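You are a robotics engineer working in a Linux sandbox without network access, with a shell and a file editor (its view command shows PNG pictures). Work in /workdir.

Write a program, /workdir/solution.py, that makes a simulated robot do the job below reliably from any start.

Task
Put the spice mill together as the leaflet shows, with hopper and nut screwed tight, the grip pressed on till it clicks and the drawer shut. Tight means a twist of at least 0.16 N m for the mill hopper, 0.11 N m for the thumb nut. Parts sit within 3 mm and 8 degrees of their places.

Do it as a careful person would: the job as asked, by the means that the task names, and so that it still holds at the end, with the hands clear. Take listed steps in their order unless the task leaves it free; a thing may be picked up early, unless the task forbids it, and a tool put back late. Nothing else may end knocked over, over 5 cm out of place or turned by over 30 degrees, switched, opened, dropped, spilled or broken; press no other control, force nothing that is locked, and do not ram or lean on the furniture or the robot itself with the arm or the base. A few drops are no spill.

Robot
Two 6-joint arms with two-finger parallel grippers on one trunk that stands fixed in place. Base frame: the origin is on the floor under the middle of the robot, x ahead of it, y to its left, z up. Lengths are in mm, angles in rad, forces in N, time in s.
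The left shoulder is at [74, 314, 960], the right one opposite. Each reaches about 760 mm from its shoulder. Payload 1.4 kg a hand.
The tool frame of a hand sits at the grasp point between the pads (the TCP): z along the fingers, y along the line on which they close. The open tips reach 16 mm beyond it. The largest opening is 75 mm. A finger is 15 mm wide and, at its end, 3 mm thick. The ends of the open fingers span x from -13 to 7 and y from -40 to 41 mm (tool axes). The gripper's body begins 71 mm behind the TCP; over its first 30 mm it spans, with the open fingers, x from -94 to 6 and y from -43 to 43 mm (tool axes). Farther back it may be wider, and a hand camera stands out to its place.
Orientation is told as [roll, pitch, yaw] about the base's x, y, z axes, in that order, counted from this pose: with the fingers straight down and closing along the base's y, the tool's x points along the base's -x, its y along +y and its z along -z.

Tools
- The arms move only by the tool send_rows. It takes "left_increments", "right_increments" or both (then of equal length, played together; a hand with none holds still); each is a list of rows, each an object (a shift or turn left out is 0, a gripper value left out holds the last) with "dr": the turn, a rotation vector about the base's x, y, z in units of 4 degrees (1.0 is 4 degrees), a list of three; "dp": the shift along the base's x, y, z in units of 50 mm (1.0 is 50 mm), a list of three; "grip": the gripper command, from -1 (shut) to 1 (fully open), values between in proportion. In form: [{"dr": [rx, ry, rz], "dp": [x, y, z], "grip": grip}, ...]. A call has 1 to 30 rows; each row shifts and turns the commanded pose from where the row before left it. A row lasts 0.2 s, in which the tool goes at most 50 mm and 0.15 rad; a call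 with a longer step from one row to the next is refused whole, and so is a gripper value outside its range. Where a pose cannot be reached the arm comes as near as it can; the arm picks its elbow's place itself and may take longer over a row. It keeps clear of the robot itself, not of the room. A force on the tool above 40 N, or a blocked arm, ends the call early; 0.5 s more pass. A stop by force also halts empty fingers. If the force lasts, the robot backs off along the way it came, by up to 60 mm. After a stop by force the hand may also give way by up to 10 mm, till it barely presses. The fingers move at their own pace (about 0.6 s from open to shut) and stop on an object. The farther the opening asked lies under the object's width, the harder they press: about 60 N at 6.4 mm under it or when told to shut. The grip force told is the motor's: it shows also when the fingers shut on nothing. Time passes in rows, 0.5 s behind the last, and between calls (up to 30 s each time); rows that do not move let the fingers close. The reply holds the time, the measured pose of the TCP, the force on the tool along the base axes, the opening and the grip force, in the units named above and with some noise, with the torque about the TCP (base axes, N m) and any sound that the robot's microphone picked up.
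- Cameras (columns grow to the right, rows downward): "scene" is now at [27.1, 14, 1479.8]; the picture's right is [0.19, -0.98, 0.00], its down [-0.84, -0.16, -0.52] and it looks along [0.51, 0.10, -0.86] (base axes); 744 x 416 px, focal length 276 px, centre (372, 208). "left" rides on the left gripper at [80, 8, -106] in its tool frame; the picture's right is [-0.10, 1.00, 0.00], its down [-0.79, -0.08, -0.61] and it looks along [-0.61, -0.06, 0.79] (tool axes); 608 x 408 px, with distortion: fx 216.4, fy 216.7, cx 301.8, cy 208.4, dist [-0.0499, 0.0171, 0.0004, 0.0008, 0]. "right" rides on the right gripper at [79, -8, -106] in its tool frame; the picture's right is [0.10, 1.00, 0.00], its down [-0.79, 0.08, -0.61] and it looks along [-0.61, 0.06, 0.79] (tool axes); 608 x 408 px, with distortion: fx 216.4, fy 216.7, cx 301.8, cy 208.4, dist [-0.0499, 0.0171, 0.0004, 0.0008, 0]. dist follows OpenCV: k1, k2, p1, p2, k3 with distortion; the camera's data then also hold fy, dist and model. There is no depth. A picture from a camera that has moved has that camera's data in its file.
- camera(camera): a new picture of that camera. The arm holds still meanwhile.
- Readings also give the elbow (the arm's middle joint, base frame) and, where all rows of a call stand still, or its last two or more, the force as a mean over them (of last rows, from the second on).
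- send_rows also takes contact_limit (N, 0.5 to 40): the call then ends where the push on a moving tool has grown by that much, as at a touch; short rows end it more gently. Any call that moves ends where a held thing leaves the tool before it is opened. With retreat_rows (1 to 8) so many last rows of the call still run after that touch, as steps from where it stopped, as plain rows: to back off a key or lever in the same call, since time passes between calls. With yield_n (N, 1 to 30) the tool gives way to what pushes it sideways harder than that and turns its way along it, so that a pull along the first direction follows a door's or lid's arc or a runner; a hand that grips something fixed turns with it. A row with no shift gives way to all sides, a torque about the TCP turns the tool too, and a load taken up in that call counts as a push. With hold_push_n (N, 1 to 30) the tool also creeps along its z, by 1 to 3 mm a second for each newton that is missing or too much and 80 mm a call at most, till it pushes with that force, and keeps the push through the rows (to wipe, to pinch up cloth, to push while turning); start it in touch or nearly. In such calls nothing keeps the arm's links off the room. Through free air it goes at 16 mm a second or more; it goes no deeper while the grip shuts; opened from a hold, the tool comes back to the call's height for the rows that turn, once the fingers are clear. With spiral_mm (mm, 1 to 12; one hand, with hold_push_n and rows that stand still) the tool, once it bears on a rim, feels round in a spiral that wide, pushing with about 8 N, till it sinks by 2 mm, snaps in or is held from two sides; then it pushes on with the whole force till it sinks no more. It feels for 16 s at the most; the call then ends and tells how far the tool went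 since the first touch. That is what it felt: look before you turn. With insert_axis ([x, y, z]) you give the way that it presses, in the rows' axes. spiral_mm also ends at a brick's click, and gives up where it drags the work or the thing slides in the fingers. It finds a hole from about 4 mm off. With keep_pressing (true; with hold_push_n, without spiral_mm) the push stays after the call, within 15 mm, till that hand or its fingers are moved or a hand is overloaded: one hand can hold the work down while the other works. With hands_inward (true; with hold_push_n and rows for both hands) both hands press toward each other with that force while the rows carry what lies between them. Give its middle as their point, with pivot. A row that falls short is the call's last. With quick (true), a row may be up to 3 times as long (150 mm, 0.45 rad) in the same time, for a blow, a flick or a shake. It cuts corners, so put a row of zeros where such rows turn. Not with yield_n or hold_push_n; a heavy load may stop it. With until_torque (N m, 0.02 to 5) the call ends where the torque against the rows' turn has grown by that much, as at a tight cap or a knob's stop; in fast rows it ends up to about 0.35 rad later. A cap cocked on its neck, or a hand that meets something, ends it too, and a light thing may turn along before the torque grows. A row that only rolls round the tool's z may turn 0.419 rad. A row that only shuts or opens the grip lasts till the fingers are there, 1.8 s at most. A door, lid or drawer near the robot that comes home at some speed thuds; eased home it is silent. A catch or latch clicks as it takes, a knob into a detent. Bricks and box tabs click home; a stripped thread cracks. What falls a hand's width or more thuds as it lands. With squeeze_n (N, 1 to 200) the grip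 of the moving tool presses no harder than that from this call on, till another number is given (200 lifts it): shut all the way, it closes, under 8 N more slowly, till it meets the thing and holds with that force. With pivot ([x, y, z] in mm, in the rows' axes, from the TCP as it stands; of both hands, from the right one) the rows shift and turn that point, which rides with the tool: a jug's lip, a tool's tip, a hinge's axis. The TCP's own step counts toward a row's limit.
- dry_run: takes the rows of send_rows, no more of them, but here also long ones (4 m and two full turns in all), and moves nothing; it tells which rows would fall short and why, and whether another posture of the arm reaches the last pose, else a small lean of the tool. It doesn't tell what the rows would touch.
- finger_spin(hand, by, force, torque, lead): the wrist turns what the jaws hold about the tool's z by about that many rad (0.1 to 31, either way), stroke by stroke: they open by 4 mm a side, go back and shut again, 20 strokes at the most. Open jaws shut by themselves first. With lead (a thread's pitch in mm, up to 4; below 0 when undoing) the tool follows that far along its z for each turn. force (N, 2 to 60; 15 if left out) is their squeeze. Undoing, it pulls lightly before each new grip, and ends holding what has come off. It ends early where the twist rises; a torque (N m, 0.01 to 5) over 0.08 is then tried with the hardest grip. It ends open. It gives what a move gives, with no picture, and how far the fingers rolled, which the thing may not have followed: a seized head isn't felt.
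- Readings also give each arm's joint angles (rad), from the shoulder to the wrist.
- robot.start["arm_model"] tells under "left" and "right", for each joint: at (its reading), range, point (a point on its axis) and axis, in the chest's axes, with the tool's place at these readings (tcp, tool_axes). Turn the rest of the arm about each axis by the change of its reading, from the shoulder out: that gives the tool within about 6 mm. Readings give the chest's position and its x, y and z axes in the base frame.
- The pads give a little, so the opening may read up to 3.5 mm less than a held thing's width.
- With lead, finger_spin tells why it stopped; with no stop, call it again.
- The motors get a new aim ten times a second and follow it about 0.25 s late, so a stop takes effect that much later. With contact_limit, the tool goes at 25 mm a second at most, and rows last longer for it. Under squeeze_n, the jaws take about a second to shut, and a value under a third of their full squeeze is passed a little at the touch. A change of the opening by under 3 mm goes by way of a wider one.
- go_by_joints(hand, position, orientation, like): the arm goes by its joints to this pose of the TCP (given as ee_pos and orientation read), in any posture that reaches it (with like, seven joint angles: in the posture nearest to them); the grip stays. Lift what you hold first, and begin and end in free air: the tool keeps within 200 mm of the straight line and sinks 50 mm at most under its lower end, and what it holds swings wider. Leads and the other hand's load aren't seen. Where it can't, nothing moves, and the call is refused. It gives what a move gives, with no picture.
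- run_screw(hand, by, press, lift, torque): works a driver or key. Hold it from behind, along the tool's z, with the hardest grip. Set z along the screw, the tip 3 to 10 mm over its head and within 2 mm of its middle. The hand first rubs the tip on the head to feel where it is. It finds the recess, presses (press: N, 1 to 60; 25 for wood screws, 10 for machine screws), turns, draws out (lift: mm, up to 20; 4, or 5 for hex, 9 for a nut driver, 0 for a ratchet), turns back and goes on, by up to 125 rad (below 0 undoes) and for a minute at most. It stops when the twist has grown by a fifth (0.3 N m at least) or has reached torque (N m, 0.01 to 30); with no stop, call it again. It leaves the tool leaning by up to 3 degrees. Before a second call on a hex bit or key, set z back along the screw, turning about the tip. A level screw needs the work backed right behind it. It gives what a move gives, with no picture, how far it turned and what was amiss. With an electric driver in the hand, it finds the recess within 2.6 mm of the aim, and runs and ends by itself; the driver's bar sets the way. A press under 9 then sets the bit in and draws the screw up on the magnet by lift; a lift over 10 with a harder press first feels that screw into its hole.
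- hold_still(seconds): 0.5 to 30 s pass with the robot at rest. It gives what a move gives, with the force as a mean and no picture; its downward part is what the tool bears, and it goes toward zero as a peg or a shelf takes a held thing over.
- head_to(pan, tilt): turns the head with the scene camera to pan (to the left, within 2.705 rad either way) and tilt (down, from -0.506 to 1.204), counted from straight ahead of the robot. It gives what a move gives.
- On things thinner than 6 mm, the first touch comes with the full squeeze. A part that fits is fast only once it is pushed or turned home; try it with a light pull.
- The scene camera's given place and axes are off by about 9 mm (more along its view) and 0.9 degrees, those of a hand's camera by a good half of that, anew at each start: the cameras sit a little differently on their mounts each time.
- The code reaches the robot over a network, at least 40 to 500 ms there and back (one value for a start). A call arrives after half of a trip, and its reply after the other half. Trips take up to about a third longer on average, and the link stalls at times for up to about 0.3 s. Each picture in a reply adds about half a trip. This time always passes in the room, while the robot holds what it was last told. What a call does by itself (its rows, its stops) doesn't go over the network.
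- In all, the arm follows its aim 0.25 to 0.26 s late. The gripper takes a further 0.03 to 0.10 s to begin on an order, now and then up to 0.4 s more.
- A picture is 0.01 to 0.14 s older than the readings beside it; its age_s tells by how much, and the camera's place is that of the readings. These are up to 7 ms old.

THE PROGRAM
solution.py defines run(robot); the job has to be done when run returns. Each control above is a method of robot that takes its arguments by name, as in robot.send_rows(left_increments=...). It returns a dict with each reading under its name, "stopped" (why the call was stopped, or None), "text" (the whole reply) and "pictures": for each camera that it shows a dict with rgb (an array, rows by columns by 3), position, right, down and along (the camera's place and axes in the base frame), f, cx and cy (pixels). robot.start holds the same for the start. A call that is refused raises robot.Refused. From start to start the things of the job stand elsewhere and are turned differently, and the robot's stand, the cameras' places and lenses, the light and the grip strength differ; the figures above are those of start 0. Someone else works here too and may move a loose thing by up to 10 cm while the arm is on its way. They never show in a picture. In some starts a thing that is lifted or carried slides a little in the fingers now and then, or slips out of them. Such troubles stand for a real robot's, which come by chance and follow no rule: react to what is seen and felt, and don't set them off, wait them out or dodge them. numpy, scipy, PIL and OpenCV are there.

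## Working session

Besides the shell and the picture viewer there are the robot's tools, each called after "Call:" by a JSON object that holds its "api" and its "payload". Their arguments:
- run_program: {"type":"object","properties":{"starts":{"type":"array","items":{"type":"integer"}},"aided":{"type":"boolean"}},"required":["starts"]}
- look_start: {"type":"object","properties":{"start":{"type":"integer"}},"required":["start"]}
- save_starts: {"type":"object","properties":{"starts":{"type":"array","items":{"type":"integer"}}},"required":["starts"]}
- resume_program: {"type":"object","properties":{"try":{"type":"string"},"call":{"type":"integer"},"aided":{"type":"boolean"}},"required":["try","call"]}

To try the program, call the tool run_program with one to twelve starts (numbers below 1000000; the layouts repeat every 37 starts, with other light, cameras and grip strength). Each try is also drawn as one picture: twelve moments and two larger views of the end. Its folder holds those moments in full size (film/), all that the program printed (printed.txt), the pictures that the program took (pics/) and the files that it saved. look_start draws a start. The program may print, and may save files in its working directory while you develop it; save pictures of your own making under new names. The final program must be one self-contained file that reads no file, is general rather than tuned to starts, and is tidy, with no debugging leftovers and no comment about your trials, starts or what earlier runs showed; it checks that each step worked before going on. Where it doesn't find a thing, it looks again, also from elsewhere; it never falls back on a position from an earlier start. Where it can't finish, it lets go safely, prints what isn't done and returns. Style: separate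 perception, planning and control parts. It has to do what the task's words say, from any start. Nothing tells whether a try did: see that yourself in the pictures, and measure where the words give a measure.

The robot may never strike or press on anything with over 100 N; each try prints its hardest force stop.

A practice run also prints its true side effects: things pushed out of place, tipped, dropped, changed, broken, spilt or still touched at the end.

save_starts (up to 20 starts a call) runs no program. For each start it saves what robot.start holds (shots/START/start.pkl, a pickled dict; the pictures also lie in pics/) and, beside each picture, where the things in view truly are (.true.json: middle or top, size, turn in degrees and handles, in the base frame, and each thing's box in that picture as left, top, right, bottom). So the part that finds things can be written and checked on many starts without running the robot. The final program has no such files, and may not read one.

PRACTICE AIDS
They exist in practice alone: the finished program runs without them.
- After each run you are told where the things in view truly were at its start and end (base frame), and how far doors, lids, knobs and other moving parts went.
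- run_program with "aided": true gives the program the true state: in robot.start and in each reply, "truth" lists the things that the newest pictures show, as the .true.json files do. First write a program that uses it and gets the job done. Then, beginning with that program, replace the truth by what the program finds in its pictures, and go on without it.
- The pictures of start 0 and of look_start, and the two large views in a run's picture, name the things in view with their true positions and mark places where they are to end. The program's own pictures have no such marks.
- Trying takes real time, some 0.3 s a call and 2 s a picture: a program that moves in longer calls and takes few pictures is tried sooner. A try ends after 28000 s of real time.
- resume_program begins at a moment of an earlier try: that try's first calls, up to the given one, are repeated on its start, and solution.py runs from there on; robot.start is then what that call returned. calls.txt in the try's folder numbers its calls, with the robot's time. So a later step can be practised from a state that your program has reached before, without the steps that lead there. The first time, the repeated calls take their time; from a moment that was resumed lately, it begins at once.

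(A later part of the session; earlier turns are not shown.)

Call:
{"api": "run_program", "payload": {"starts": [148,149,150,152,153,154,155,160,161,163,164,166], "aided": true}}

```text
start 148: the program ran to its end; ended at 969 s after 468 calls; force stops 0; side effects: none; picture: runs/033_start148/film.png
truly, at the start (base frame, mm): spice mill case middle [469.0, 102.0, 796.0], turned -90.0 degrees; spice drawer middle [375.0, -104.0, 774.0], turned 106.0 degrees; ring burr middle [568.0, 323.0, 764.0], turned 32.0 degrees; burr spindle middle [514.0, 262.0, 814.0], turned -90.0 degrees; hopper cover middle [573.0, 419.0, 762.0], turned 40.0 degrees; thrust collar middle [273.0, 277.0, 757.0], turned -122.0 degrees; mill crank middle [427.0, -213.0, 766.0], turned 162.0 degrees; mill hopper middle [397.0, 443.0, 772.0], turned -97.0 degrees; thumb nut middle [500.0, -77.0, 762.0], turned 115.0 degrees; crank grip middle [585.0, -146.0, 771.0], turned -167.0 degrees
truly, at the end (base frame, mm): spice mill case middle [470.0, 102.0, 796.0], turned -90.0 degrees; spice drawer middle [452.0, 102.0, 786.0], turned -91.0 degrees; hopper cover middle [474.0, 101.0, 885.0], turned 5.0 degrees; thrust collar middle [474.0, 101.0, 901.0], turned -85.0 degrees; mill crank middle [466.0, 67.0, 921.0], turned -104.0 degrees; mill hopper middle [475.0, 102.0, 854.0], turned -166.0 degrees; thumb nut middle [474.0, 100.0, 933.0], turned -24.0 degrees; crank grip middle [457.0, 32.0, 937.0], turned -80.0 degrees
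The spice mill is put together.

start 149: the program ran to its end; ended at 1021 s after 458 calls; force stops 0; side effects: none; picture: runs/033_start149/film.png
truly, at the start (base frame, mm): spice mill case middle [469.0, 173.0, 796.0], turned -90.0 degrees; spice drawer middle [340.0, 23.0, 774.0], turned -90.0 degrees; ring burr middle [424.0, 320.0, 764.0], turned 58.0 degrees; burr spindle middle [514.0, 333.0, 814.0], turned -90.0 degrees; hopper cover middle [321.0, 482.0, 762.0], turned 175.0 degrees; thrust collar middle [361.0, 301.0, 757.0], turned -175.0 degrees; mill crank middle [507.0, -33.0, 766.0], turned -167.0 degrees; mill hopper middle [435.0, 429.0, 777.0], turned -70.0 degrees; thumb nut middle [346.0, 238.0, 762.0], turned -39.0 degrees; crank grip middle [310.0, -142.0, 771.0], turned 152.0 degrees; pastry board middle [424.0, 173.0, 753.0], turned -90.0 degrees
truly, at the end (base frame, mm): spice mill case middle [470.0, 172.0, 796.0], turned -90.0 degrees; spice drawer middle [452.0, 173.0, 786.0], turned -90.0 degrees; hopper cover middle [475.0, 172.0, 885.0], turned 125.0 degrees; thrust collar middle [475.0, 171.0, 901.0], turned 170.0 degrees; mill crank middle [475.0, 136.0, 921.0], turned -90.0 degrees; mill hopper middle [475.0, 172.0, 854.0], turned -99.0 degrees; thumb nut middle [474.0, 170.0, 933.0], turned -171.0 degrees; crank grip middle [475.0, 100.0, 936.0], turned 140.0 degrees
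The spice mill is put together.

start 150: the program ran to its end; ended at 1006 s after 610 calls; force stops 0; side effects: none; picture: runs/033_start150/film.png
truly, at the start (base frame, mm): spice mill case middle [511.0, -76.0, 796.0], turned -89.0 degrees; spice drawer middle [357.0, -409.0, 772.0], turned -40.0 degrees; ring burr middle [349.0, 216.0, 764.0], turned 104.0 degrees; burr spindle middle [554.0, 84.0, 814.0], turned -89.0 degrees; hopper cover middle [356.0, -29.0, 762.0], turned -137.0 degrees; thrust collar middle [471.0, 181.0, 757.0], turned 30.0 degrees; mill crank middle [576.0, -267.0, 766.0], turned 106.0 degrees; mill hopper middle [433.0, 104.0, 777.0], turned 144.0 degrees; thumb nut middle [343.0, -117.0, 762.0], turned -56.0 degrees; crank grip middle [464.0, -304.0, 771.0], turned -83.0 degrees; pastry board middle [466.0, -77.0, 753.0], turned -89.0 degrees
truly, at the end (base frame, mm): spice mill case middle [512.0, -77.0, 796.0], turned -89.0 degrees; spice drawer middle [494.0, -77.0, 786.0], turned -89.0 degrees; hopper cover middle [516.0, -77.0, 885.0], turned -160.0 degrees; thrust collar middle [516.0, -77.0, 901.0], turned -2.0 degrees; mill crank middle [517.0, -113.0, 921.0], turned -89.0 degrees; mill hopper middle [517.0, -76.0, 854.0], turned 125.0 degrees; thumb nut middle [516.0, -79.0, 933.0], turned -170.0 degrees; crank grip middle [518.0, -149.0, 936.0], turned -10.0 degrees
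Trying again: the cover slipped out of the fingers.
The spice mill is put together.

start 152: the program ran to its end; ended at 1192 s after 550 calls; force stops 0; side effects: none; picture: runs/033_start152/film.png
truly, at the start (base frame, mm): spice mill case middle [469.0, 31.0, 796.0], turned -90.0 degrees; spice drawer middle [355.0, -150.0, 774.0], turned 74.0 degrees; ring burr middle [508.0, 340.0, 764.0], turned 40.0 degrees; burr spindle middle [514.0, 191.0, 814.0], turned -90.0 degrees; hopper cover middle [355.0, 175.0, 762.0], turned -13.0 degrees; thrust collar middle [508.0, 424.0, 746.0], turned 37.0 degrees; mill crank middle [571.0, -189.0, 766.0], turned 155.0 degrees; mill hopper middle [431.0, 238.0, 777.0], turned -107.0 degrees; thumb nut middle [462.0, -284.0, 762.0], turned 68.0 degrees; crank grip middle [467.0, -212.0, 771.0], turned 178.0 degrees
truly, at the end (base frame, mm): spice mill case middle [470.0, 31.0, 796.0], turned -90.0 degrees; spice drawer middle [452.0, 31.0, 786.0], turned -91.0 degrees; hopper cover middle [475.0, 30.0, 885.0], turned -18.0 degrees; thrust collar middle [475.0, 30.0, 901.0], turned -5.0 degrees; mill crank middle [474.0, -6.0, 922.0], turned -92.0 degrees; mill hopper middle [475.0, 31.0, 854.0], turned -131.0 degrees; thumb nut middle [475.0, 29.0, 933.0], turned -13.0 degrees; crank grip middle [473.0, -41.0, 937.0], turned -91.0 degrees
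Trying again: the left arm is held up.
The spice mill is put together.

start 153: the program ran to its end; ended at 1154 s after 530 calls; force stops 0; side effects: none; picture: runs/033_start153/film.png
truly, at the start (base frame, mm): spice mill case middle [511.0, 63.0, 796.0], turned -90.0 degrees; spice drawer middle [407.0, -132.0, 774.0], turned 38.0 degrees; ring burr middle [593.0, 373.0, 764.0], turned -164.0 degrees; burr spindle middle [556.0, 223.0, 814.0], turned -90.0 degrees; hopper cover middle [346.0, 176.0, 762.0], turned -34.0 degrees; thrust collar middle [452.0, 416.0, 746.0], turned 90.0 degrees; mill crank middle [544.0, -128.0, 766.0], turned -176.0 degrees; mill hopper middle [512.0, 303.0, 777.0], turned -65.0 degrees; thumb nut middle [531.0, -240.0, 762.0], turned -118.0 degrees; crank grip middle [360.0, -197.0, 771.0], turned -139.0 degrees
truly, at the end (base frame, mm): spice mill case middle [512.0, 63.0, 796.0], turned -90.0 degrees; spice drawer middle [494.0, 63.0, 786.0], turned -90.0 degrees; hopper cover middle [517.0, 62.0, 885.0], turned -36.0 degrees; thrust collar middle [517.0, 62.0, 901.0], turned 39.0 degrees; mill crank middle [493.0, 36.0, 922.0], turned -133.0 degrees; mill hopper middle [517.0, 63.0, 854.0], turned -104.0 degrees; thumb nut middle [516.0, 61.0, 933.0], turned 73.0 degrees; crank grip middle [361.0, -194.0, 771.0], turned -138.0 degrees
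Trying again: the left arm stopped: stopped in row 3 (right hand): the held thing left the tool; the commanded pose is now the measured one.
Trying again: the fingers met something on their way down.
Trying again: the fingers met something on their way down.
Trying again: the fingers met something on their way down.
Trying again: the fingers met something on their way down.
Not finished: development limit: setbacks. Not done: grip.

start 154: the program ran to its end; ended at 861 s after 444 calls; force stops 0; side effects: none; picture: runs/033_start154/film.png
truly, at the start (base frame, mm): spice mill case middle [505.0, 66.0, 796.0], turned -90.0 degrees; spice drawer middle [375.0, -84.0, 774.0], turned -90.0 degrees; ring burr middle [337.0, 370.0, 764.0], turned 163.0 degrees; burr spindle middle [550.0, 226.0, 814.0], turned -90.0 degrees; hopper cover middle [385.0, 172.0, 762.0], turned 27.0 degrees; thrust collar middle [492.0, 396.0, 752.0], turned -45.0 degrees; mill crank middle [525.0, -127.0, 766.0], turned -161.0 degrees; mill hopper middle [448.0, 239.0, 777.0], turned 149.0 degrees; thumb nut middle [381.0, -276.0, 750.0], turned 51.0 degrees; crank grip middle [506.0, -221.0, 771.0], turned -141.0 degrees; pastry board middle [460.0, 66.0, 753.0], turned -90.0 degrees
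truly, at the end (base frame, mm): spice mill case middle [505.0, 66.0, 796.0], turned -90.0 degrees; spice drawer middle [487.0, 67.0, 786.0], turned -91.0 degrees; hopper cover middle [510.0, 65.0, 885.0], turned 23.0 degrees; thrust collar middle [510.0, 65.0, 901.0], turned -177.0 degrees; mill crank middle [510.0, 30.0, 921.0], turned -91.0 degrees; mill hopper middle [510.0, 66.0, 854.0], turned 135.0 degrees; thumb nut middle [510.0, 64.0, 933.0], turned -10.0 degrees; crank grip middle [510.0, -6.0, 936.0], turned -56.0 degrees
The spice mill is put together.

start 155: the program ran to its end; ended at 1121 s after 521 calls; force stops 1, the hardest at 40 N; side effects: none; picture: runs/033_start155/film.png
truly, at the start (base frame, mm): spice mill case middle [469.0, 31.0, 796.0], turned -90.0 degrees; spice drawer middle [507.0, -304.0, 772.0], turned 130.0 degrees; ring burr middle [292.0, 268.0, 764.0], turned -51.0 degrees; burr spindle middle [514.0, 191.0, 814.0], turned -90.0 degrees; hopper cover middle [464.0, 365.0, 758.0], turned 100.0 degrees; thrust collar middle [377.0, 358.0, 753.0], turned -28.0 degrees; mill crank middle [329.0, 96.0, 766.0], turned 54.0 degrees; mill hopper middle [366.0, 221.0, 777.0], turned 166.0 degrees; thumb nut middle [337.0, -301.0, 750.0], turned -35.0 degrees; crank grip middle [424.0, -167.0, 771.0], turned -19.0 degrees; pastry board middle [424.0, 31.0, 753.0], turned -90.0 degrees
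truly, at the end (base frame, mm): spice mill case middle [470.0, 31.0, 796.0], turned -90.0 degrees; spice drawer middle [452.0, 30.0, 786.0], turned -90.0 degrees; hopper cover middle [475.0, 30.0, 885.0], turned -19.0 degrees; thrust collar middle [475.0, 30.0, 901.0], turned -158.0 degrees; mill crank middle [474.0, -6.0, 921.0], turned -91.0 degrees; mill hopper middle [475.0, 31.0, 854.0], turned -174.0 degrees; thumb nut middle [474.0, 29.0, 933.0], turned 134.0 degrees; crank grip middle [473.0, -42.0, 936.0], turned 49.0 degrees
Trying again: the right arm stopped: stopped in row 2 (right hand): the force on the tool passed its limit at 40 N (the readings are from after the stop); the commanded pose is now the measured one.
Trying again: the fingers met something on their way down.
The spice mill is put together.

start 160: the program ran to its end; ended at 973 s after 493 calls; force stops 0; side effects: none; picture: runs/033_start160/film.png
truly, at the start (base frame, mm): spice mill case middle [469.0, 31.0, 796.0], turned -90.0 degrees; spice drawer middle [335.0, -100.0, 774.0], turned 71.0 degrees; ring burr middle [416.0, 243.0, 764.0], turned -170.0 degrees; burr spindle middle [514.0, 191.0, 814.0], turned -90.0 degrees; hopper cover middle [463.0, 375.0, 756.0], turned -87.0 degrees; thrust collar middle [314.0, 157.0, 757.0], turned -109.0 degrees; mill crank middle [393.0, -314.0, 761.0], turned 56.0 degrees; mill hopper middle [344.0, 338.0, 777.0], turned -158.0 degrees; thumb nut middle [288.0, -176.0, 762.0], turned -23.0 degrees; crank grip middle [497.0, -274.0, 771.0], turned 150.0 degrees; pastry board middle [424.0, 31.0, 753.0], turned -90.0 degrees
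truly, at the end (base frame, mm): spice mill case middle [470.0, 31.0, 796.0], turned -90.0 degrees; spice drawer middle [452.0, 31.0, 786.0], turned -91.0 degrees; hopper cover middle [475.0, 30.0, 885.0], turned -118.0 degrees; thrust collar middle [474.0, 30.0, 901.0], turned -89.0 degrees; mill crank middle [476.0, -5.0, 921.0], turned -88.0 degrees; mill hopper middle [475.0, 31.0, 854.0], turned -155.0 degrees; thumb nut middle [475.0, 29.0, 933.0], turned -116.0 degrees; crank grip middle [477.0, -41.0, 936.0], turned -126.0 degrees
Trying again: the ring burr slipped out of the fingers.
The spice mill is put together.

start 161: the program ran to its end; ended at 857 s after 458 calls; force stops 0; side effects: none; picture: runs/033_start161/film.png
truly, at the start (base frame, mm): spice mill case middle [469.0, 31.0, 796.0], turned -90.0 degrees; spice drawer middle [333.0, -90.0, 774.0], turned -77.0 degrees; ring burr middle [457.0, 233.0, 764.0], turned -117.0 degrees; burr spindle middle [514.0, 191.0, 814.0], turned -90.0 degrees; hopper cover middle [367.0, 203.0, 762.0], turned -85.0 degrees; thrust collar middle [320.0, 313.0, 757.0], turned 155.0 degrees; mill crank middle [535.0, -211.0, 766.0], turned -113.0 degrees; mill hopper middle [420.0, 314.0, 777.0], turned -167.0 degrees; thumb nut middle [493.0, -129.0, 762.0], turned -92.0 degrees; crank grip middle [404.0, -273.0, 771.0], turned -76.0 degrees; pastry board middle [424.0, 31.0, 753.0], turned -90.0 degrees
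truly, at the end (base frame, mm): spice mill case middle [470.0, 31.0, 796.0], turned -90.0 degrees; spice drawer middle [452.0, 31.0, 786.0], turned -91.0 degrees; hopper cover middle [475.0, 30.0, 885.0], turned -91.0 degrees; thrust collar middle [475.0, 30.0, 901.0], turned 81.0 degrees; mill crank middle [474.0, -5.0, 921.0], turned -91.0 degrees; mill hopper middle [475.0, 31.0, 854.0], turned 161.0 degrees; thumb nut middle [475.0, 29.0, 933.0], turned 134.0 degrees; crank grip middle [474.0, -41.0, 936.0], turned 10.0 degrees
The spice mill is put together.

start 163: the program ran to its end; ended at 1039 s after 561 calls; force stops 0; side effects: none; picture: runs/033_start163/film.png
truly, at the start (base frame, mm): spice mill case middle [505.0, 66.0, 796.0], turned -90.0 degrees; spice drawer middle [384.0, -74.0, 774.0], turned 47.0 degrees; ring burr middle [454.0, 253.0, 764.0], turned -77.0 degrees; burr spindle middle [550.0, 226.0, 814.0], turned -90.0 degrees; hopper cover middle [398.0, 190.0, 762.0], turned 23.0 degrees; thrust collar middle [319.0, 145.0, 757.0], turned 78.0 degrees; mill crank middle [550.0, -192.0, 766.0], turned 29.0 degrees; mill hopper middle [339.0, 307.0, 777.0], turned -142.0 degrees; thumb nut middle [528.0, -272.0, 750.0], turned 138.0 degrees; crank grip middle [395.0, -349.0, 752.0], turned -67.0 degrees; pastry board middle [460.0, 66.0, 753.0], turned -90.0 degrees
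truly, at the end (base frame, mm): spice mill case middle [505.0, 66.0, 796.0], turned -90.0 degrees; spice drawer middle [488.0, 66.0, 786.0], turned -90.0 degrees; hopper cover middle [511.0, 65.0, 885.0], turned 8.0 degrees; thrust collar middle [511.0, 65.0, 901.0], turned 103.0 degrees; mill crank middle [509.0, 30.0, 921.0], turned -92.0 degrees; mill hopper middle [510.0, 66.0, 854.0], turned -127.0 degrees; thumb nut middle [511.0, 64.0, 933.0], turned 24.0 degrees; crank grip middle [508.0, -6.0, 936.0], turned -99.0 degrees
Trying again: the left arm stopped: stopped in row 1 (right hand): the held thing left the tool; the commanded pose is now the measured one.
The spice mill is put together.

start 164: the program ran to its end; ended at 921 s after 471 calls; force stops 0; side effects: none; picture: runs/033_start164/film.png
truly, at the start (base frame, mm): spice mill case middle [474.0, 98.0, 796.0], turned -90.0 degrees; spice drawer middle [344.0, -52.0, 774.0], turned -90.0 degrees; ring burr middle [333.0, 428.0, 760.0], turned -83.0 degrees; burr spindle middle [519.0, 258.0, 814.0], turned -90.0 degrees; hopper cover middle [455.0, 309.0, 762.0], turned -66.0 degrees; thrust collar middle [373.0, 353.0, 757.0], turned 177.0 degrees; mill crank middle [346.0, 173.0, 766.0], turned 45.0 degrees; mill hopper middle [436.0, 436.0, 772.0], turned -151.0 degrees; thumb nut middle [497.0, -206.0, 762.0], turned 0.0 degrees; crank grip middle [460.0, -247.0, 759.0], turned 57.0 degrees
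truly, at the end (base frame, mm): spice mill case middle [474.0, 98.0, 796.0], turned -90.0 degrees; spice drawer middle [456.0, 98.0, 786.0], turned -91.0 degrees; hopper cover middle [479.0, 97.0, 885.0], turned -94.0 degrees; thrust collar middle [479.0, 97.0, 901.0], turned 145.0 degrees; mill crank middle [479.0, 62.0, 922.0], turned -90.0 degrees; mill hopper middle [479.0, 98.0, 854.0], turned 91.0 degrees; thumb nut middle [479.0, 96.0, 933.0], turned -82.0 degrees; crank grip middle [479.0, 26.0, 937.0], turned 138.0 degrees
The spice mill is put together.

start 166: the program ran to its end; ended at 848 s after 430 calls; force stops 0; side effects: none; picture: runs/033_start166/film.png
truly, at the start (base frame, mm): spice mill case middle [469.0, 31.0, 796.0], turned -90.0 degrees; spice drawer middle [363.0, -120.0, 774.0], turned -45.0 degrees; ring burr middle [361.0, 373.0, 758.0], turned 57.0 degrees; burr spindle middle [514.0, 191.0, 814.0], turned -90.0 degrees; hopper cover middle [326.0, 138.0, 762.0], turned 110.0 degrees; thrust collar middle [281.0, 320.0, 757.0], turned 8.0 degrees; mill crank middle [521.0, -168.0, 766.0], turned 84.0 degrees; mill hopper middle [556.0, 344.0, 777.0], turned -178.0 degrees; thumb nut middle [363.0, -252.0, 762.0], turned -90.0 degrees; crank grip middle [402.0, -321.0, 759.0], turned -39.0 degrees; pastry board middle [424.0, 31.0, 753.0], turned -90.0 degrees
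truly, at the end (base frame, mm): spice mill case middle [470.0, 31.0, 796.0], turned -90.0 degrees; spice drawer middle [452.0, 31.0, 786.0], turned -90.0 degrees; hopper cover middle [475.0, 30.0, 885.0], turned 84.0 degrees; thrust collar middle [475.0, 30.0, 901.0], turned -95.0 degrees; mill crank middle [476.0, -5.0, 921.0], turned -89.0 degrees; mill hopper middle [475.0, 31.0, 854.0], turned 149.0 degrees; thumb nut middle [475.0, 29.0, 933.0], turned -153.0 degrees; crank grip middle [476.0, -41.0, 936.0], turned 55.0 degrees
The spice mill is put together.
```

```bash
cd /workdir && ls runs | tail -15 && wc -l src/*.py && grep -v '^[23]' runs/033_start153/log.txt | cut -c3-230 | tail -60
```

```text
031_start3
032_start1009
032_start1013
033_start148
033_start149
033_start150
033_start152
033_start153
033_start154
033_start155
033_start160
033_start161
033_start163
033_start164
033_start166
   301 src/p1_math.py
   247 src/p2_models.py
   523 src/p3_perception.py
   439 src/p4_planning.py
   320 src/p5_control.py
   871 src/p6_job.py
  2701 total
 574s c264 #49   lower (0, 0): 13.5 F [1.2, -0.5, 6.6]
 577s c265 #49   square 0.28: 14.6
 582s c266 #49   square -0.90: 6.5
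 584s c267 #49   square 0.00: 0.8
 590s c271 #50 mill 0.71 [-0.  -1.3  2.6] [-0.15  0.16 -0.09]
 590s c271 #50 VERIFY crank 0.48 off [1.7 0.  0.7] tilt 6.4 |true foot 149.0 (seat 156.3) tilt 5
 590s c271 #50 crank seen 0.58 (0.72) turn -5.1 pin [ 70.7  -5.8 150.2] |true -5
 597s c273 #51 MOVE thumb nut right ASIDE hold (0, 0, 10) pitch 30>30 gap 41 cost 5.6 to [ 463. -178.  752.]
 605s c276 #52 close thumb nut 0.88 (0.87) at [ 530. -242.  763.] tilt 0 |true err [-1.1 -1.4  0.7] tilt 0
 612s c280 #52 picked gap 22.9 miss [-1.  -0.6  0.1]
 615s c283 #53 held 0.86 [-0.5  1.1  0.4] [0.  0.6 0.1]; wide 0.87 [-1.   1.5  0.6] [ 1.1  1.2 -0.1] |true err [-0.2 -0.1  1.7] tilt 1 own tilt 1.7
 627s c289 #54 MOVE thumb nut left mount hold (0, 0, 10) pitch 45>45 gap 41 cost 2.4 to [517.  62. 922.]
 638s c293 #55 close thumb nut 0.83 (0.78) at [ 466. -181.  764.] tilt 0 |true err [ 0.2 -3.5  2.3] tilt 0
 645s c298 #55 picked gap 22.3 miss [ 0.  -0.4  0.9]
 653s c303 #56 held 0.84 [-0.4  0.   1.5] [-0.3 -0.5  0. ]; wide 0.84 [-0.6 -0.   1.6] [-0.6 -0.9  0.1] |true err [ 1.7 -4.7  2.9] tilt 0 own tilt 0.6
 653s c303 #56 mill 0.67 [-0.2 -0.8  2.3] [ 0.15  0.11 -1.18]
 659s c307 #56   lower (0, 0): 10.4 F [-1.1, 0.2, 2.8]
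 659s c308 #57 held 0.81 [-0.3 -1.1  1.1] [-0.3 -0.2 -0.1]; wide 0.82 [ 0.4 -1.6  1. ] [-0.4 -0.7  0.1] |true err [ 0.5 -3.4  2.4] tilt 1 own tilt 1.5
 659s c308 #57 mill 0.65 [-0.7 -1.   1.9] [ 0.27  0.27 -0.79]
 659s c308 #57   seen at [ 4.3 -1.4 11.8]
 664s c311 #57   lower (0, 0): 12.0 F [-0.2, 0.8, 6.0]
 664s c312 #58 held 0.82 [-0.4  0.7 -0.4] [-0.2 -0.1  0. ]; wide 0.82 [-0.6  0.9 -0.4] [-0.4 -0.4 -0. ] |true err [ 0.4 -4.   2.2] tilt 1 own tilt 1.7
 664s c312 #58 mill 0.62 [-0.9 -0.7  1.6] [ 0.19  0.2  -0.97]
 664s c312 #58   seen at [ 6.3 -3.4 12. ]
 670s c315 #58   lower (2.2, 0): 12.0 F [0.1, 0.3, 4.4]
 674s c318 #58   lower (-2.2, 0): 6.7 F [-3.7, -0.2, 0.7]
 680s c321 #59 mill 0.77 [-0.9 -3.9  1.2] [ 0.05 -0.07 -0.15]
 680s c321 #59 crank seen 0.43 (0.72) turn -5.2 pin [ 69.5  -6.3 150.6] |true -6
 687s c325 #59 strokes -0.42 1.61
 941s c407 #59   stroke 6.22 h -4.4 M 0.01 STOP
 949s c414 #59   felt [0.16, 0.11, 0.08, 0.11, 0.09, 0.09, 0.04]
 954s c415 #59   stroke 6.37 h -4.0 M 0.00 STOP
 962s c422 #59 TIGHT 6.45 turns [0.19, 0.2, 0.16, 0.12, 0.12, 0.14, 0.37]
 964s c423 #59 STOP stopped in row 3 (right hand): the held thing left the tool; the commanded pose is now the measured one heard None
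 964s c423 #59 SETBACK the left arm stopped: stopped in row 3 (right hand): the held thing left the tool; the commanded pose is now the measured one
 979s c430 #60 MOVE thumb nut left mount hold (0, 0, 10) pitch 45>45 gap 41 cost 2.5 to [517.  62. 922.]
 987s c433 #61 mill 0.69 [ 0.6 -0.3  1.7] [0.12 0.12 0.64]
 993s c437 #61 picked gap 22.9 miss [ 0.3 -0.8  0.1]
1000s c440 #62 mill 0.76 [-0.4 -4.   1.6] [ 0.04 -0.   -0.21]
1000s c440 #62 crank seen 0.43 (0.60) turn -18.2 pin [ 66.5 -21.7 153.1] |true -24
1010s c447 #62 strokes -1.19 0.84
1012s c448 #62   stroke 6.45 h 0.1 M -0.03 STOP
1022s c457 #62 TIGHT 6.51 turns [0.17, 0.16, 0.31, 0.21, 0.27]
1041s c472 #62 TIGHT 6.60 turns [0.11, 0.28, 0.09, 0.1, 0.13, 0.12, 0.2, 0.28]
1049s c478 #63 mill 0.68 [0.4 1.  1.8] [0.1  0.15 0.18]
1049s c478 #63 VERIFY thumb nut 0.76 off [ 0.9 -0.2  0.8] tilt 0.8 |true foot 170.0 (seat 170.0) tilt 1
1059s c481 #64 MOVE grip right mount hold (0, 0, 29) pitch 30>30 gap 46 cost 0.5 to [495.  -4. 916.]
1066s c484 #65 close grip 0.86 (0.78) at [ 359. -196.  773.] tilt 0 |true err [-0.1  0.4  2.1] tilt 0
1074s c489 #65 SETBACK the fingers met something on their way down
1081s c493 #66 MOVE grip right mount hold (0, 0, 29) pitch 30>30 gap 46 cost 0.5 to [495.  -4. 916.]
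1089s c496 #67 close grip 0.85 (0.76) at [ 359. -196.  773.] tilt 0 |true err [ 0.2 -0.1  2. ] tilt 0
1096s c501 #67 SETBACK the fingers met something on their way down
1104s c505 #68 MOVE grip right mount hold (0, 0, 29) pitch 45>45 gap 46 cost 2.3 to [495.  -4. 916.]
1112s c508 #69 close grip 0.86 (0.80) at [ 359. -195.  774.] tilt 0 |true err [-0.2 -0.9  2.9] tilt 0
1120s c514 #69 SETBACK the fingers met something on their way down
1129s c518 #70 MOVE grip right mount hold (0, 0, 29) pitch 45>45 gap 46 cost 3.0 to [495.  -4. 916.]
1137s c521 #71 close grip 0.87 (0.81) at [ 359. -195.  774.] tilt 0 |true err [-0.1 -1.3  3. ] tilt 0
1145s c527 #71 SETBACK the fingers met something on their way down
1145s c527 #71 ABORT setbacks
1154s c530 #71 END cpu 91 rss 269
```

```bash
cd /workdir && cat src/p5_control.py
```

```text
# ======================================================================================
# Control
# ======================================================================================

SIDES = {"left": 1, "right": -1}
SHOULDER_PLACE = np.array([60, 300, 0])
SQUEEZE = 55


class Setback(Exception):
    """A step went wrong, and can be tried again after a new look."""


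class Impasse(Exception):
    """The job can't be carried on."""


class Arm:
    """Moves one arm to true poses, making up for the sag and friction of its joints."""
    FRICTION = np.radians([0.12, 0.27, 0.25, 0.22, 0.18, 0.2])
    MOST_SAG = np.radians([0.8, 1.5, 2.5, 1.6, 1.0, 1.0])
    MOST_LAG = 40.0
    STIFFNESS = np.array([80, 80, 80, 10, 10, 10])

    def __init__(self, body, name):
        self.body, self.name = body, name
        start = body.robot.start
        base = np.array(start["chest position"]) + SHOULDER_PLACE * [1, SIDES[name], 1]
        self.command = self.read_pose
        self.kin = Kinematics(base, inv(self.command) @ camera_frame(start["pictures"][name]))
        self.sag = self.bare_sag = self.trend = np.zeros(6)
        self.part = self.grasp = self.width = None

    def reading(self, key):
        return self.body.readings[f"{self.name}_{key}"]

    @property
    def read_pose(self):
        return pose(self.reading("ee_pos"),
                    Rotation.from_euler("xyz", self.reading("orientation")).as_matrix() @ DOWN)

    @property
    def pose(self):
        return self.kin.true_pose(self.read_pose)

    @property
    def q(self):
        return self.kin.inverse(self.pose)

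    @property
    def aimed_q(self):
        return self.kin.inverse(self.kin.true_pose(self.command))

    @property
    def gap(self):
        return self.reading("finger_gap")

    @property
    def twist(self):
        """The torque about the vertical that resists a clockwise turn."""
        return self.reading("torque")[2]

    @property
    def held_pose(self):
        return self.pose @ inv(self.grasp)

    def balls(self):
        return self.kin.balls(self.q, self.gap)

    def load(self):
        return NO_LOAD if self.part is None else apply(inv(self.grasp), self.part.shape.skin(15))

    def send(self, rows, **options):
        """Plays rows; gives the reason if the robot stopped early."""
        for first in range(0, len(rows), 30):
            reply = self.body.robot.send_rows(**{f"{self.name}_increments": rows[first:first + 30]},
                                              **options)
            self.body.take(reply)
            if reply["stopped"]:
                self.command = self.read_pose
                return reply["stopped"]
            if any("out of reach" in key for key in reply):
                wanted, self.command = self.command, self.kin.aim_for(self.kin.forward(self.q + self.sag))
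                spy.log("FELL SHORT by %.1f" % norm((wanted - self.command)[:3, 3]))  #dev
                return "it fell short" if norm((wanted - self.command)[:3, 3]) > 10 else None
        return None

    def rows_through(self, postures, pace):
        """The rows that take the command through a run of postures, at most `pace` mm in each."""
        rows, targets = [], [self.kin.aim_for(self.kin.forward(q)) for q in postures]
        if not np.isfinite(targets).all():
            raise Setback("a pose is out of reach")
        for q, target in zip(postures, targets):
            self.trend = np.clip(self.trend + (q - self.aimed_q) / self.FRICTION / 1.4, -1, 1)
            step = step_between(self.command, target, self.command[:3, 3])
            count = int(max(norm(step[:3]) / pace, norm(step[3:]) / 0.145)) + 1
            rows += [{"dp": (step[:3] / 50 / count).tolist(),
                      "dr": (np.degrees(step[3:]) / 4 / count).tolist()}] * count
            self.command = target
        return rows

    def follow(self, postures, pace=35, finish=(), most_lag=MOST_LAG, **options):
        """Commands a run of postures.  A stop that was not asked for is a setback."""
        stopped = self.send(self.rows_through(postures, pace) + list(finish), **options)
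        if self.part and self.gap < self.width / 2:
            name, self.part, self.sag = self.part.name, None, self.bare_sag
            raise Setback(f"the {name} slipped out of the fingers")
        if stopped and not ("until_torque" in options and "torque" in stopped):
            raise Setback(f"the {self.name} arm stopped: {stopped}")
        if norm((self.read_pose - self.command)[:3, 3]) > most_lag:
            self.follow([self.q])
            raise Setback(f"the {self.name} arm is held up")
        return stopped

    def swing_to(self, goal):
        """Moves all joints evenly to a posture."""
        start = self.aimed_q
        count = int(max(norm((goal - start) * JOINT_LEVERS) / 36, abs(goal - start).max() / 0.11)) + 1
        self.follow(np.linspace(start, goal, count + 1)[1:], 45)
        self.learn_sag()

    def learn_sag(self, gain=0.5):
        """Notes how far the joints trail their command; holds only while the tool is free."""
        trailing = self.aimed_q - self.q - self.FRICTION * self.trend
        self.sag = np.clip(self.sag + gain * (trailing - self.sag), -self.MOST_SAG, self.MOST_SAG)

    def glide(self, *frames, pace=14, **options):
        """Takes the tool through poses on straight lines, leading each joint by its friction."""
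        postures, here, way = [], self.q, self.trend
        for goal in self.kin.inverse(np.array(frames)):
            moving = abs(goal - here) * JOINT_LEVERS > 0.35
            here, way = goal, np.where(moving, np.sign(goal - here), way)
            postures.append(goal + self.sag + self.FRICTION * way)
        return self.follow(postures, pace, **options)

    def settle(self, frame, within=1.0):
        """Brings the tool onto a pose in free air; its height counts for less."""
        for _ in range(3):
            self.glide(frame)
            if norm((self.pose - frame)[:3, 3]) > 14:
                self.relax()
                raise Setback(f"something is in the {self.name} hand's way")
            self.learn_sag()
            if norm((self.pose - frame)[:3, 3] * [1, 1, 0.4]) < within:
                break

    def press(self, force):
        """Winds the soft joints up so that the tool pushes straight down on what it rests on."""
        levers = self.pose[2, 3] - self.kin.forward(self.q + 1e-3 * np.eye(6))[:, 2, 3]
        self.follow([self.q + self.sag + force * levers / self.STIFFNESS], 8, most_lag=np.inf)

    def relax(self, *finish):
        """Stops pushing on whatever the tool touches."""
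        self.follow([self.q + self.sag], finish=finish)

    @staticmethod
    def grip_row(gap):
        return {"grip": float(np.clip(gap / 37.5 - 1, -1, 1))}

    def open(self, gap):
        if abs(gap - self.gap) > 1.5:
            self.send([self.grip_row(gap)])

    def close_on(self, part, grasp, width):
        """Shuts the fingers on a part, and checks that they meet something of its width."""
        self.send([self.grip_row(0)], squeeze_n=SQUEEZE)
        if not width - 3.5 < self.gap < width + 2.5:
            raise Setback(f"the fingers shut to {self.gap} mm on the {part.name}")
        self.part, self.grasp, self.width, self.bare_sag = part, grasp, width, self.sag

    def release(self, spare=7.0):
        """Stops pressing on the held part, and opens the fingers this far off it."""
        self.part, self.sag = None, self.bare_sag
        self.relax({}, self.grip_row(self.width + 2 * spare))


class Screwing:
    """Turns the part in a hand clockwise about an upright line, stroke by stroke.  The hand's
    angle counts from the pose `start`, and keeps between `low` and `high`.  `aside` is how far
    the part has been felt to lie toward one finger when the hand is a quarter turn round."""
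    FAST, SLOW, PRESS, CLEARANCE, FEEL = 0.14, 0.05, 4.0, 1.5, 0.12

    def __init__(self, arm, start, centre, low, high, progress):
        self.arm, self.part, self.thread, self.progress = arm, arm.part, arm.part.thread, progress
        self.start, self.centre, self.low, self.high = start, centre, low, high
        self.angle, self.aside, self.before, self.on_ramp = 0.0, 0.0, progress[arm.part], False
        arm.sag = arm.bare_sag

    @property
    def turned(self):
        return self.progress[self.part]

    def poses(self, angles, press, turning=True):
        turned = self.turned + turning * (self.angle - angles)
        sunk = (np.minimum(turned, self.thread.angle) - min(self.before, self.thread.angle)) / self.thread.angle
        frames = revolved(self.start, angles, self.centre) @ pose(self.aside * np.sin(angles)[:, None] * Y)
        return shifted(frames, -(sunk * self.thread.length + press)[:, None] * Z)

    def advance(self, angles, press, **options):
        stopped = self.arm.glide(*self.poses(np.array(angles), press), pace=40, **options)
        angle = angles[-1]
        if stopped:
            angle = rotvec(self.arm.pose @ inv(self.start))[2]
        self.progress[self.part] += self.angle - angle
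        self.angle = angle
        return stopped

    def stroke(self):
        """Turns as far as the hand can, and feels its way where the twist rises; True once tight."""
        while self.angle > self.low + 0.02:
            if self.on_ramp:
                if self.tighten():
                    return True
                continue
            fast = self.thread.angle - 1.5 - self.turned
            end, pace = (max(self.low, self.angle - fast), self.FAST) if fast > 0.2 else (self.low, self.SLOW)
            angles = np.linspace(self.angle, end, int((self.angle - end) / pace) + 2)[1:]
            self.on_ramp = bool(self.advance(angles, self.PRESS, until_torque=self.FEEL))
            spy.log("  stroke %.2f h %.1f M %.2f %s" % (self.turned / 2 / np.pi, (self.arm.pose - self.start)[2, 3], self.arm.twist, "STOP" * self.on_ramp), 1 if self.on_ramp else 2)  #dev
        return False

    def tighten(self):
        """Goes on in small steps for as long as the part resists; True once it is tight."""
        twists = []
        while self.on_ramp and self.angle > self.low + 0.02:
            self.advance([self.angle - self.thread.step], 2.0)
            twists.append(self.arm.twist)
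            spy.log("  tighten %.2f lag %.1f" % (self.arm.twist, np.degrees(rotvec(self.arm.pose @ inv(revolved(self.start, self.angle, self.centre)))[2])), 2)  #dev
            if twists[-1] > self.thread.twist and (twists[-1] > 1.4 * self.thread.twist or self.holds_twist()):
                spy.log("TIGHT %.2f turns %s" % (self.turned / 2 / np.pi, twists))  #dev
                return True
            self.on_ramp = len(twists) < 3 or np.mean(twists[-3:]) > 0.075
        spy.log("  felt %s" % twists)  #dev
        return False

    def holds_twist(self):
        """A single reading is noisy, so a high one is checked by more of them."""
        twists = []
        for _ in range(2):
            self.arm.send([{}])
            twists.append(self.arm.twist)
        spy.log("  holds %s" % twists, 2)  #dev
        return np.mean(twists) > self.thread.twist - 0.02

    def take_back(self):
        """Lets go, goes back to the start of a stroke, and takes hold again."""
        arm = self.arm
        arm.release(6.5)
        angles = np.linspace(self.angle, self.high, int((self.high - self.angle) / self.FAST) + 2)[1:]
        frames = self.poses(angles, -self.CLEARANCE, turning=False)
        arm.glide(*frames, pace=40)
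        arm.learn_sag(0.3)
        if norm((arm.pose - frames[-1])[:2, 3]) > 4.5:
            arm.glide(frames[-1])
        for _ in range(2):
            too_low = (frames[-1] - arm.pose)[2, 3]
            if abs(too_low) > 2.5:
                arm.glide(shifted(arm.pose, too_low * Z))
                arm.learn_sag(0.3)
        self.angle = self.high
        before = (inv(frames[-1]) @ arm.pose)[1, 3]  #dev
        arm.close_on(self.part, arm.grasp, arm.width)
        felt = (inv(frames[-1]) @ arm.pose)[1, 3]
        self.aside = np.clip(self.aside + 0.6 * felt * np.sin(self.high), -6, 6)
        spy.log("  regrip %.1f > %.1f aside %.1f dz %.1f" % (before, felt, self.aside, (arm.pose - frames[-1])[2, 3]), 2)  #dev

    def run(self):
        """Tells whether the part got tight within a few turns more than its thread has.  Unless
        that is felt just where the thread ends, it has to be felt again with a new hold."""
        felt = 0
        while self.turned < max(self.before, self.thread.angle) + 6 * np.pi:
            if self.stroke():
                felt, late = felt + 1, self.turned - self.thread.angle
                if felt > 2 * (late < -0.6) + (late > 0.6):
                    return True
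            self.take_back()
        return False


class Body:
    """The robot: its arms, its cameras and its latest readings."""

    def __init__(self, robot):
        self.robot, self.readings, self.clicked = robot, robot.start, False
        self.arms = {name: Arm(self, name) for name in SIDES}
        self.calibration, self.whites = None, {}

    def take(self, reply):
        self.readings = reply
        self.clicked |= "snap" in str(reply.get("heard"))
        spy.reply(self, reply)  #dev

    def other(self, arm):
        return next(other for other in self.arms.values() if other is not arm)

    def turn_head(self, pan, tilt):
        self.take(self.robot.head_to(pan=pan, tilt=tilt))

    def look(self, camera):
        """A new picture, placed by the calibration and with the robot's own parts marked."""
        reply = self.robot.camera(camera=camera)
        spy.picture(self, camera, reply)  #dev
        view = View(reply["pictures"][camera])
        return self.place(view, camera) if self.calibration else view

    def place(self, view, camera):
        view.frame, view.balls = self.calibration.camera(camera, view.given), np.zeros((0, 4))
        for name, arm in self.arms.items():
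            if name == camera:
                view.own_hand = [(hand_shape(round(arm.gap)), inv(arm.kin.mount))]
            else:
                centres, radii = arm.balls()
                margin = np.clip(0.15 * norm(centres - arm.pose[:3, 3], axis=1), 6, 15)
                view.balls = np.vstack([view.balls, np.c_[apply(inv(view.frame), centres), radii + margin]])
        view.balance(self.calibration.places["board"], self.whites.get(camera))
        self.whites[camera] = view.white
        spy.view(self, camera, view)  #dev
        return view
```

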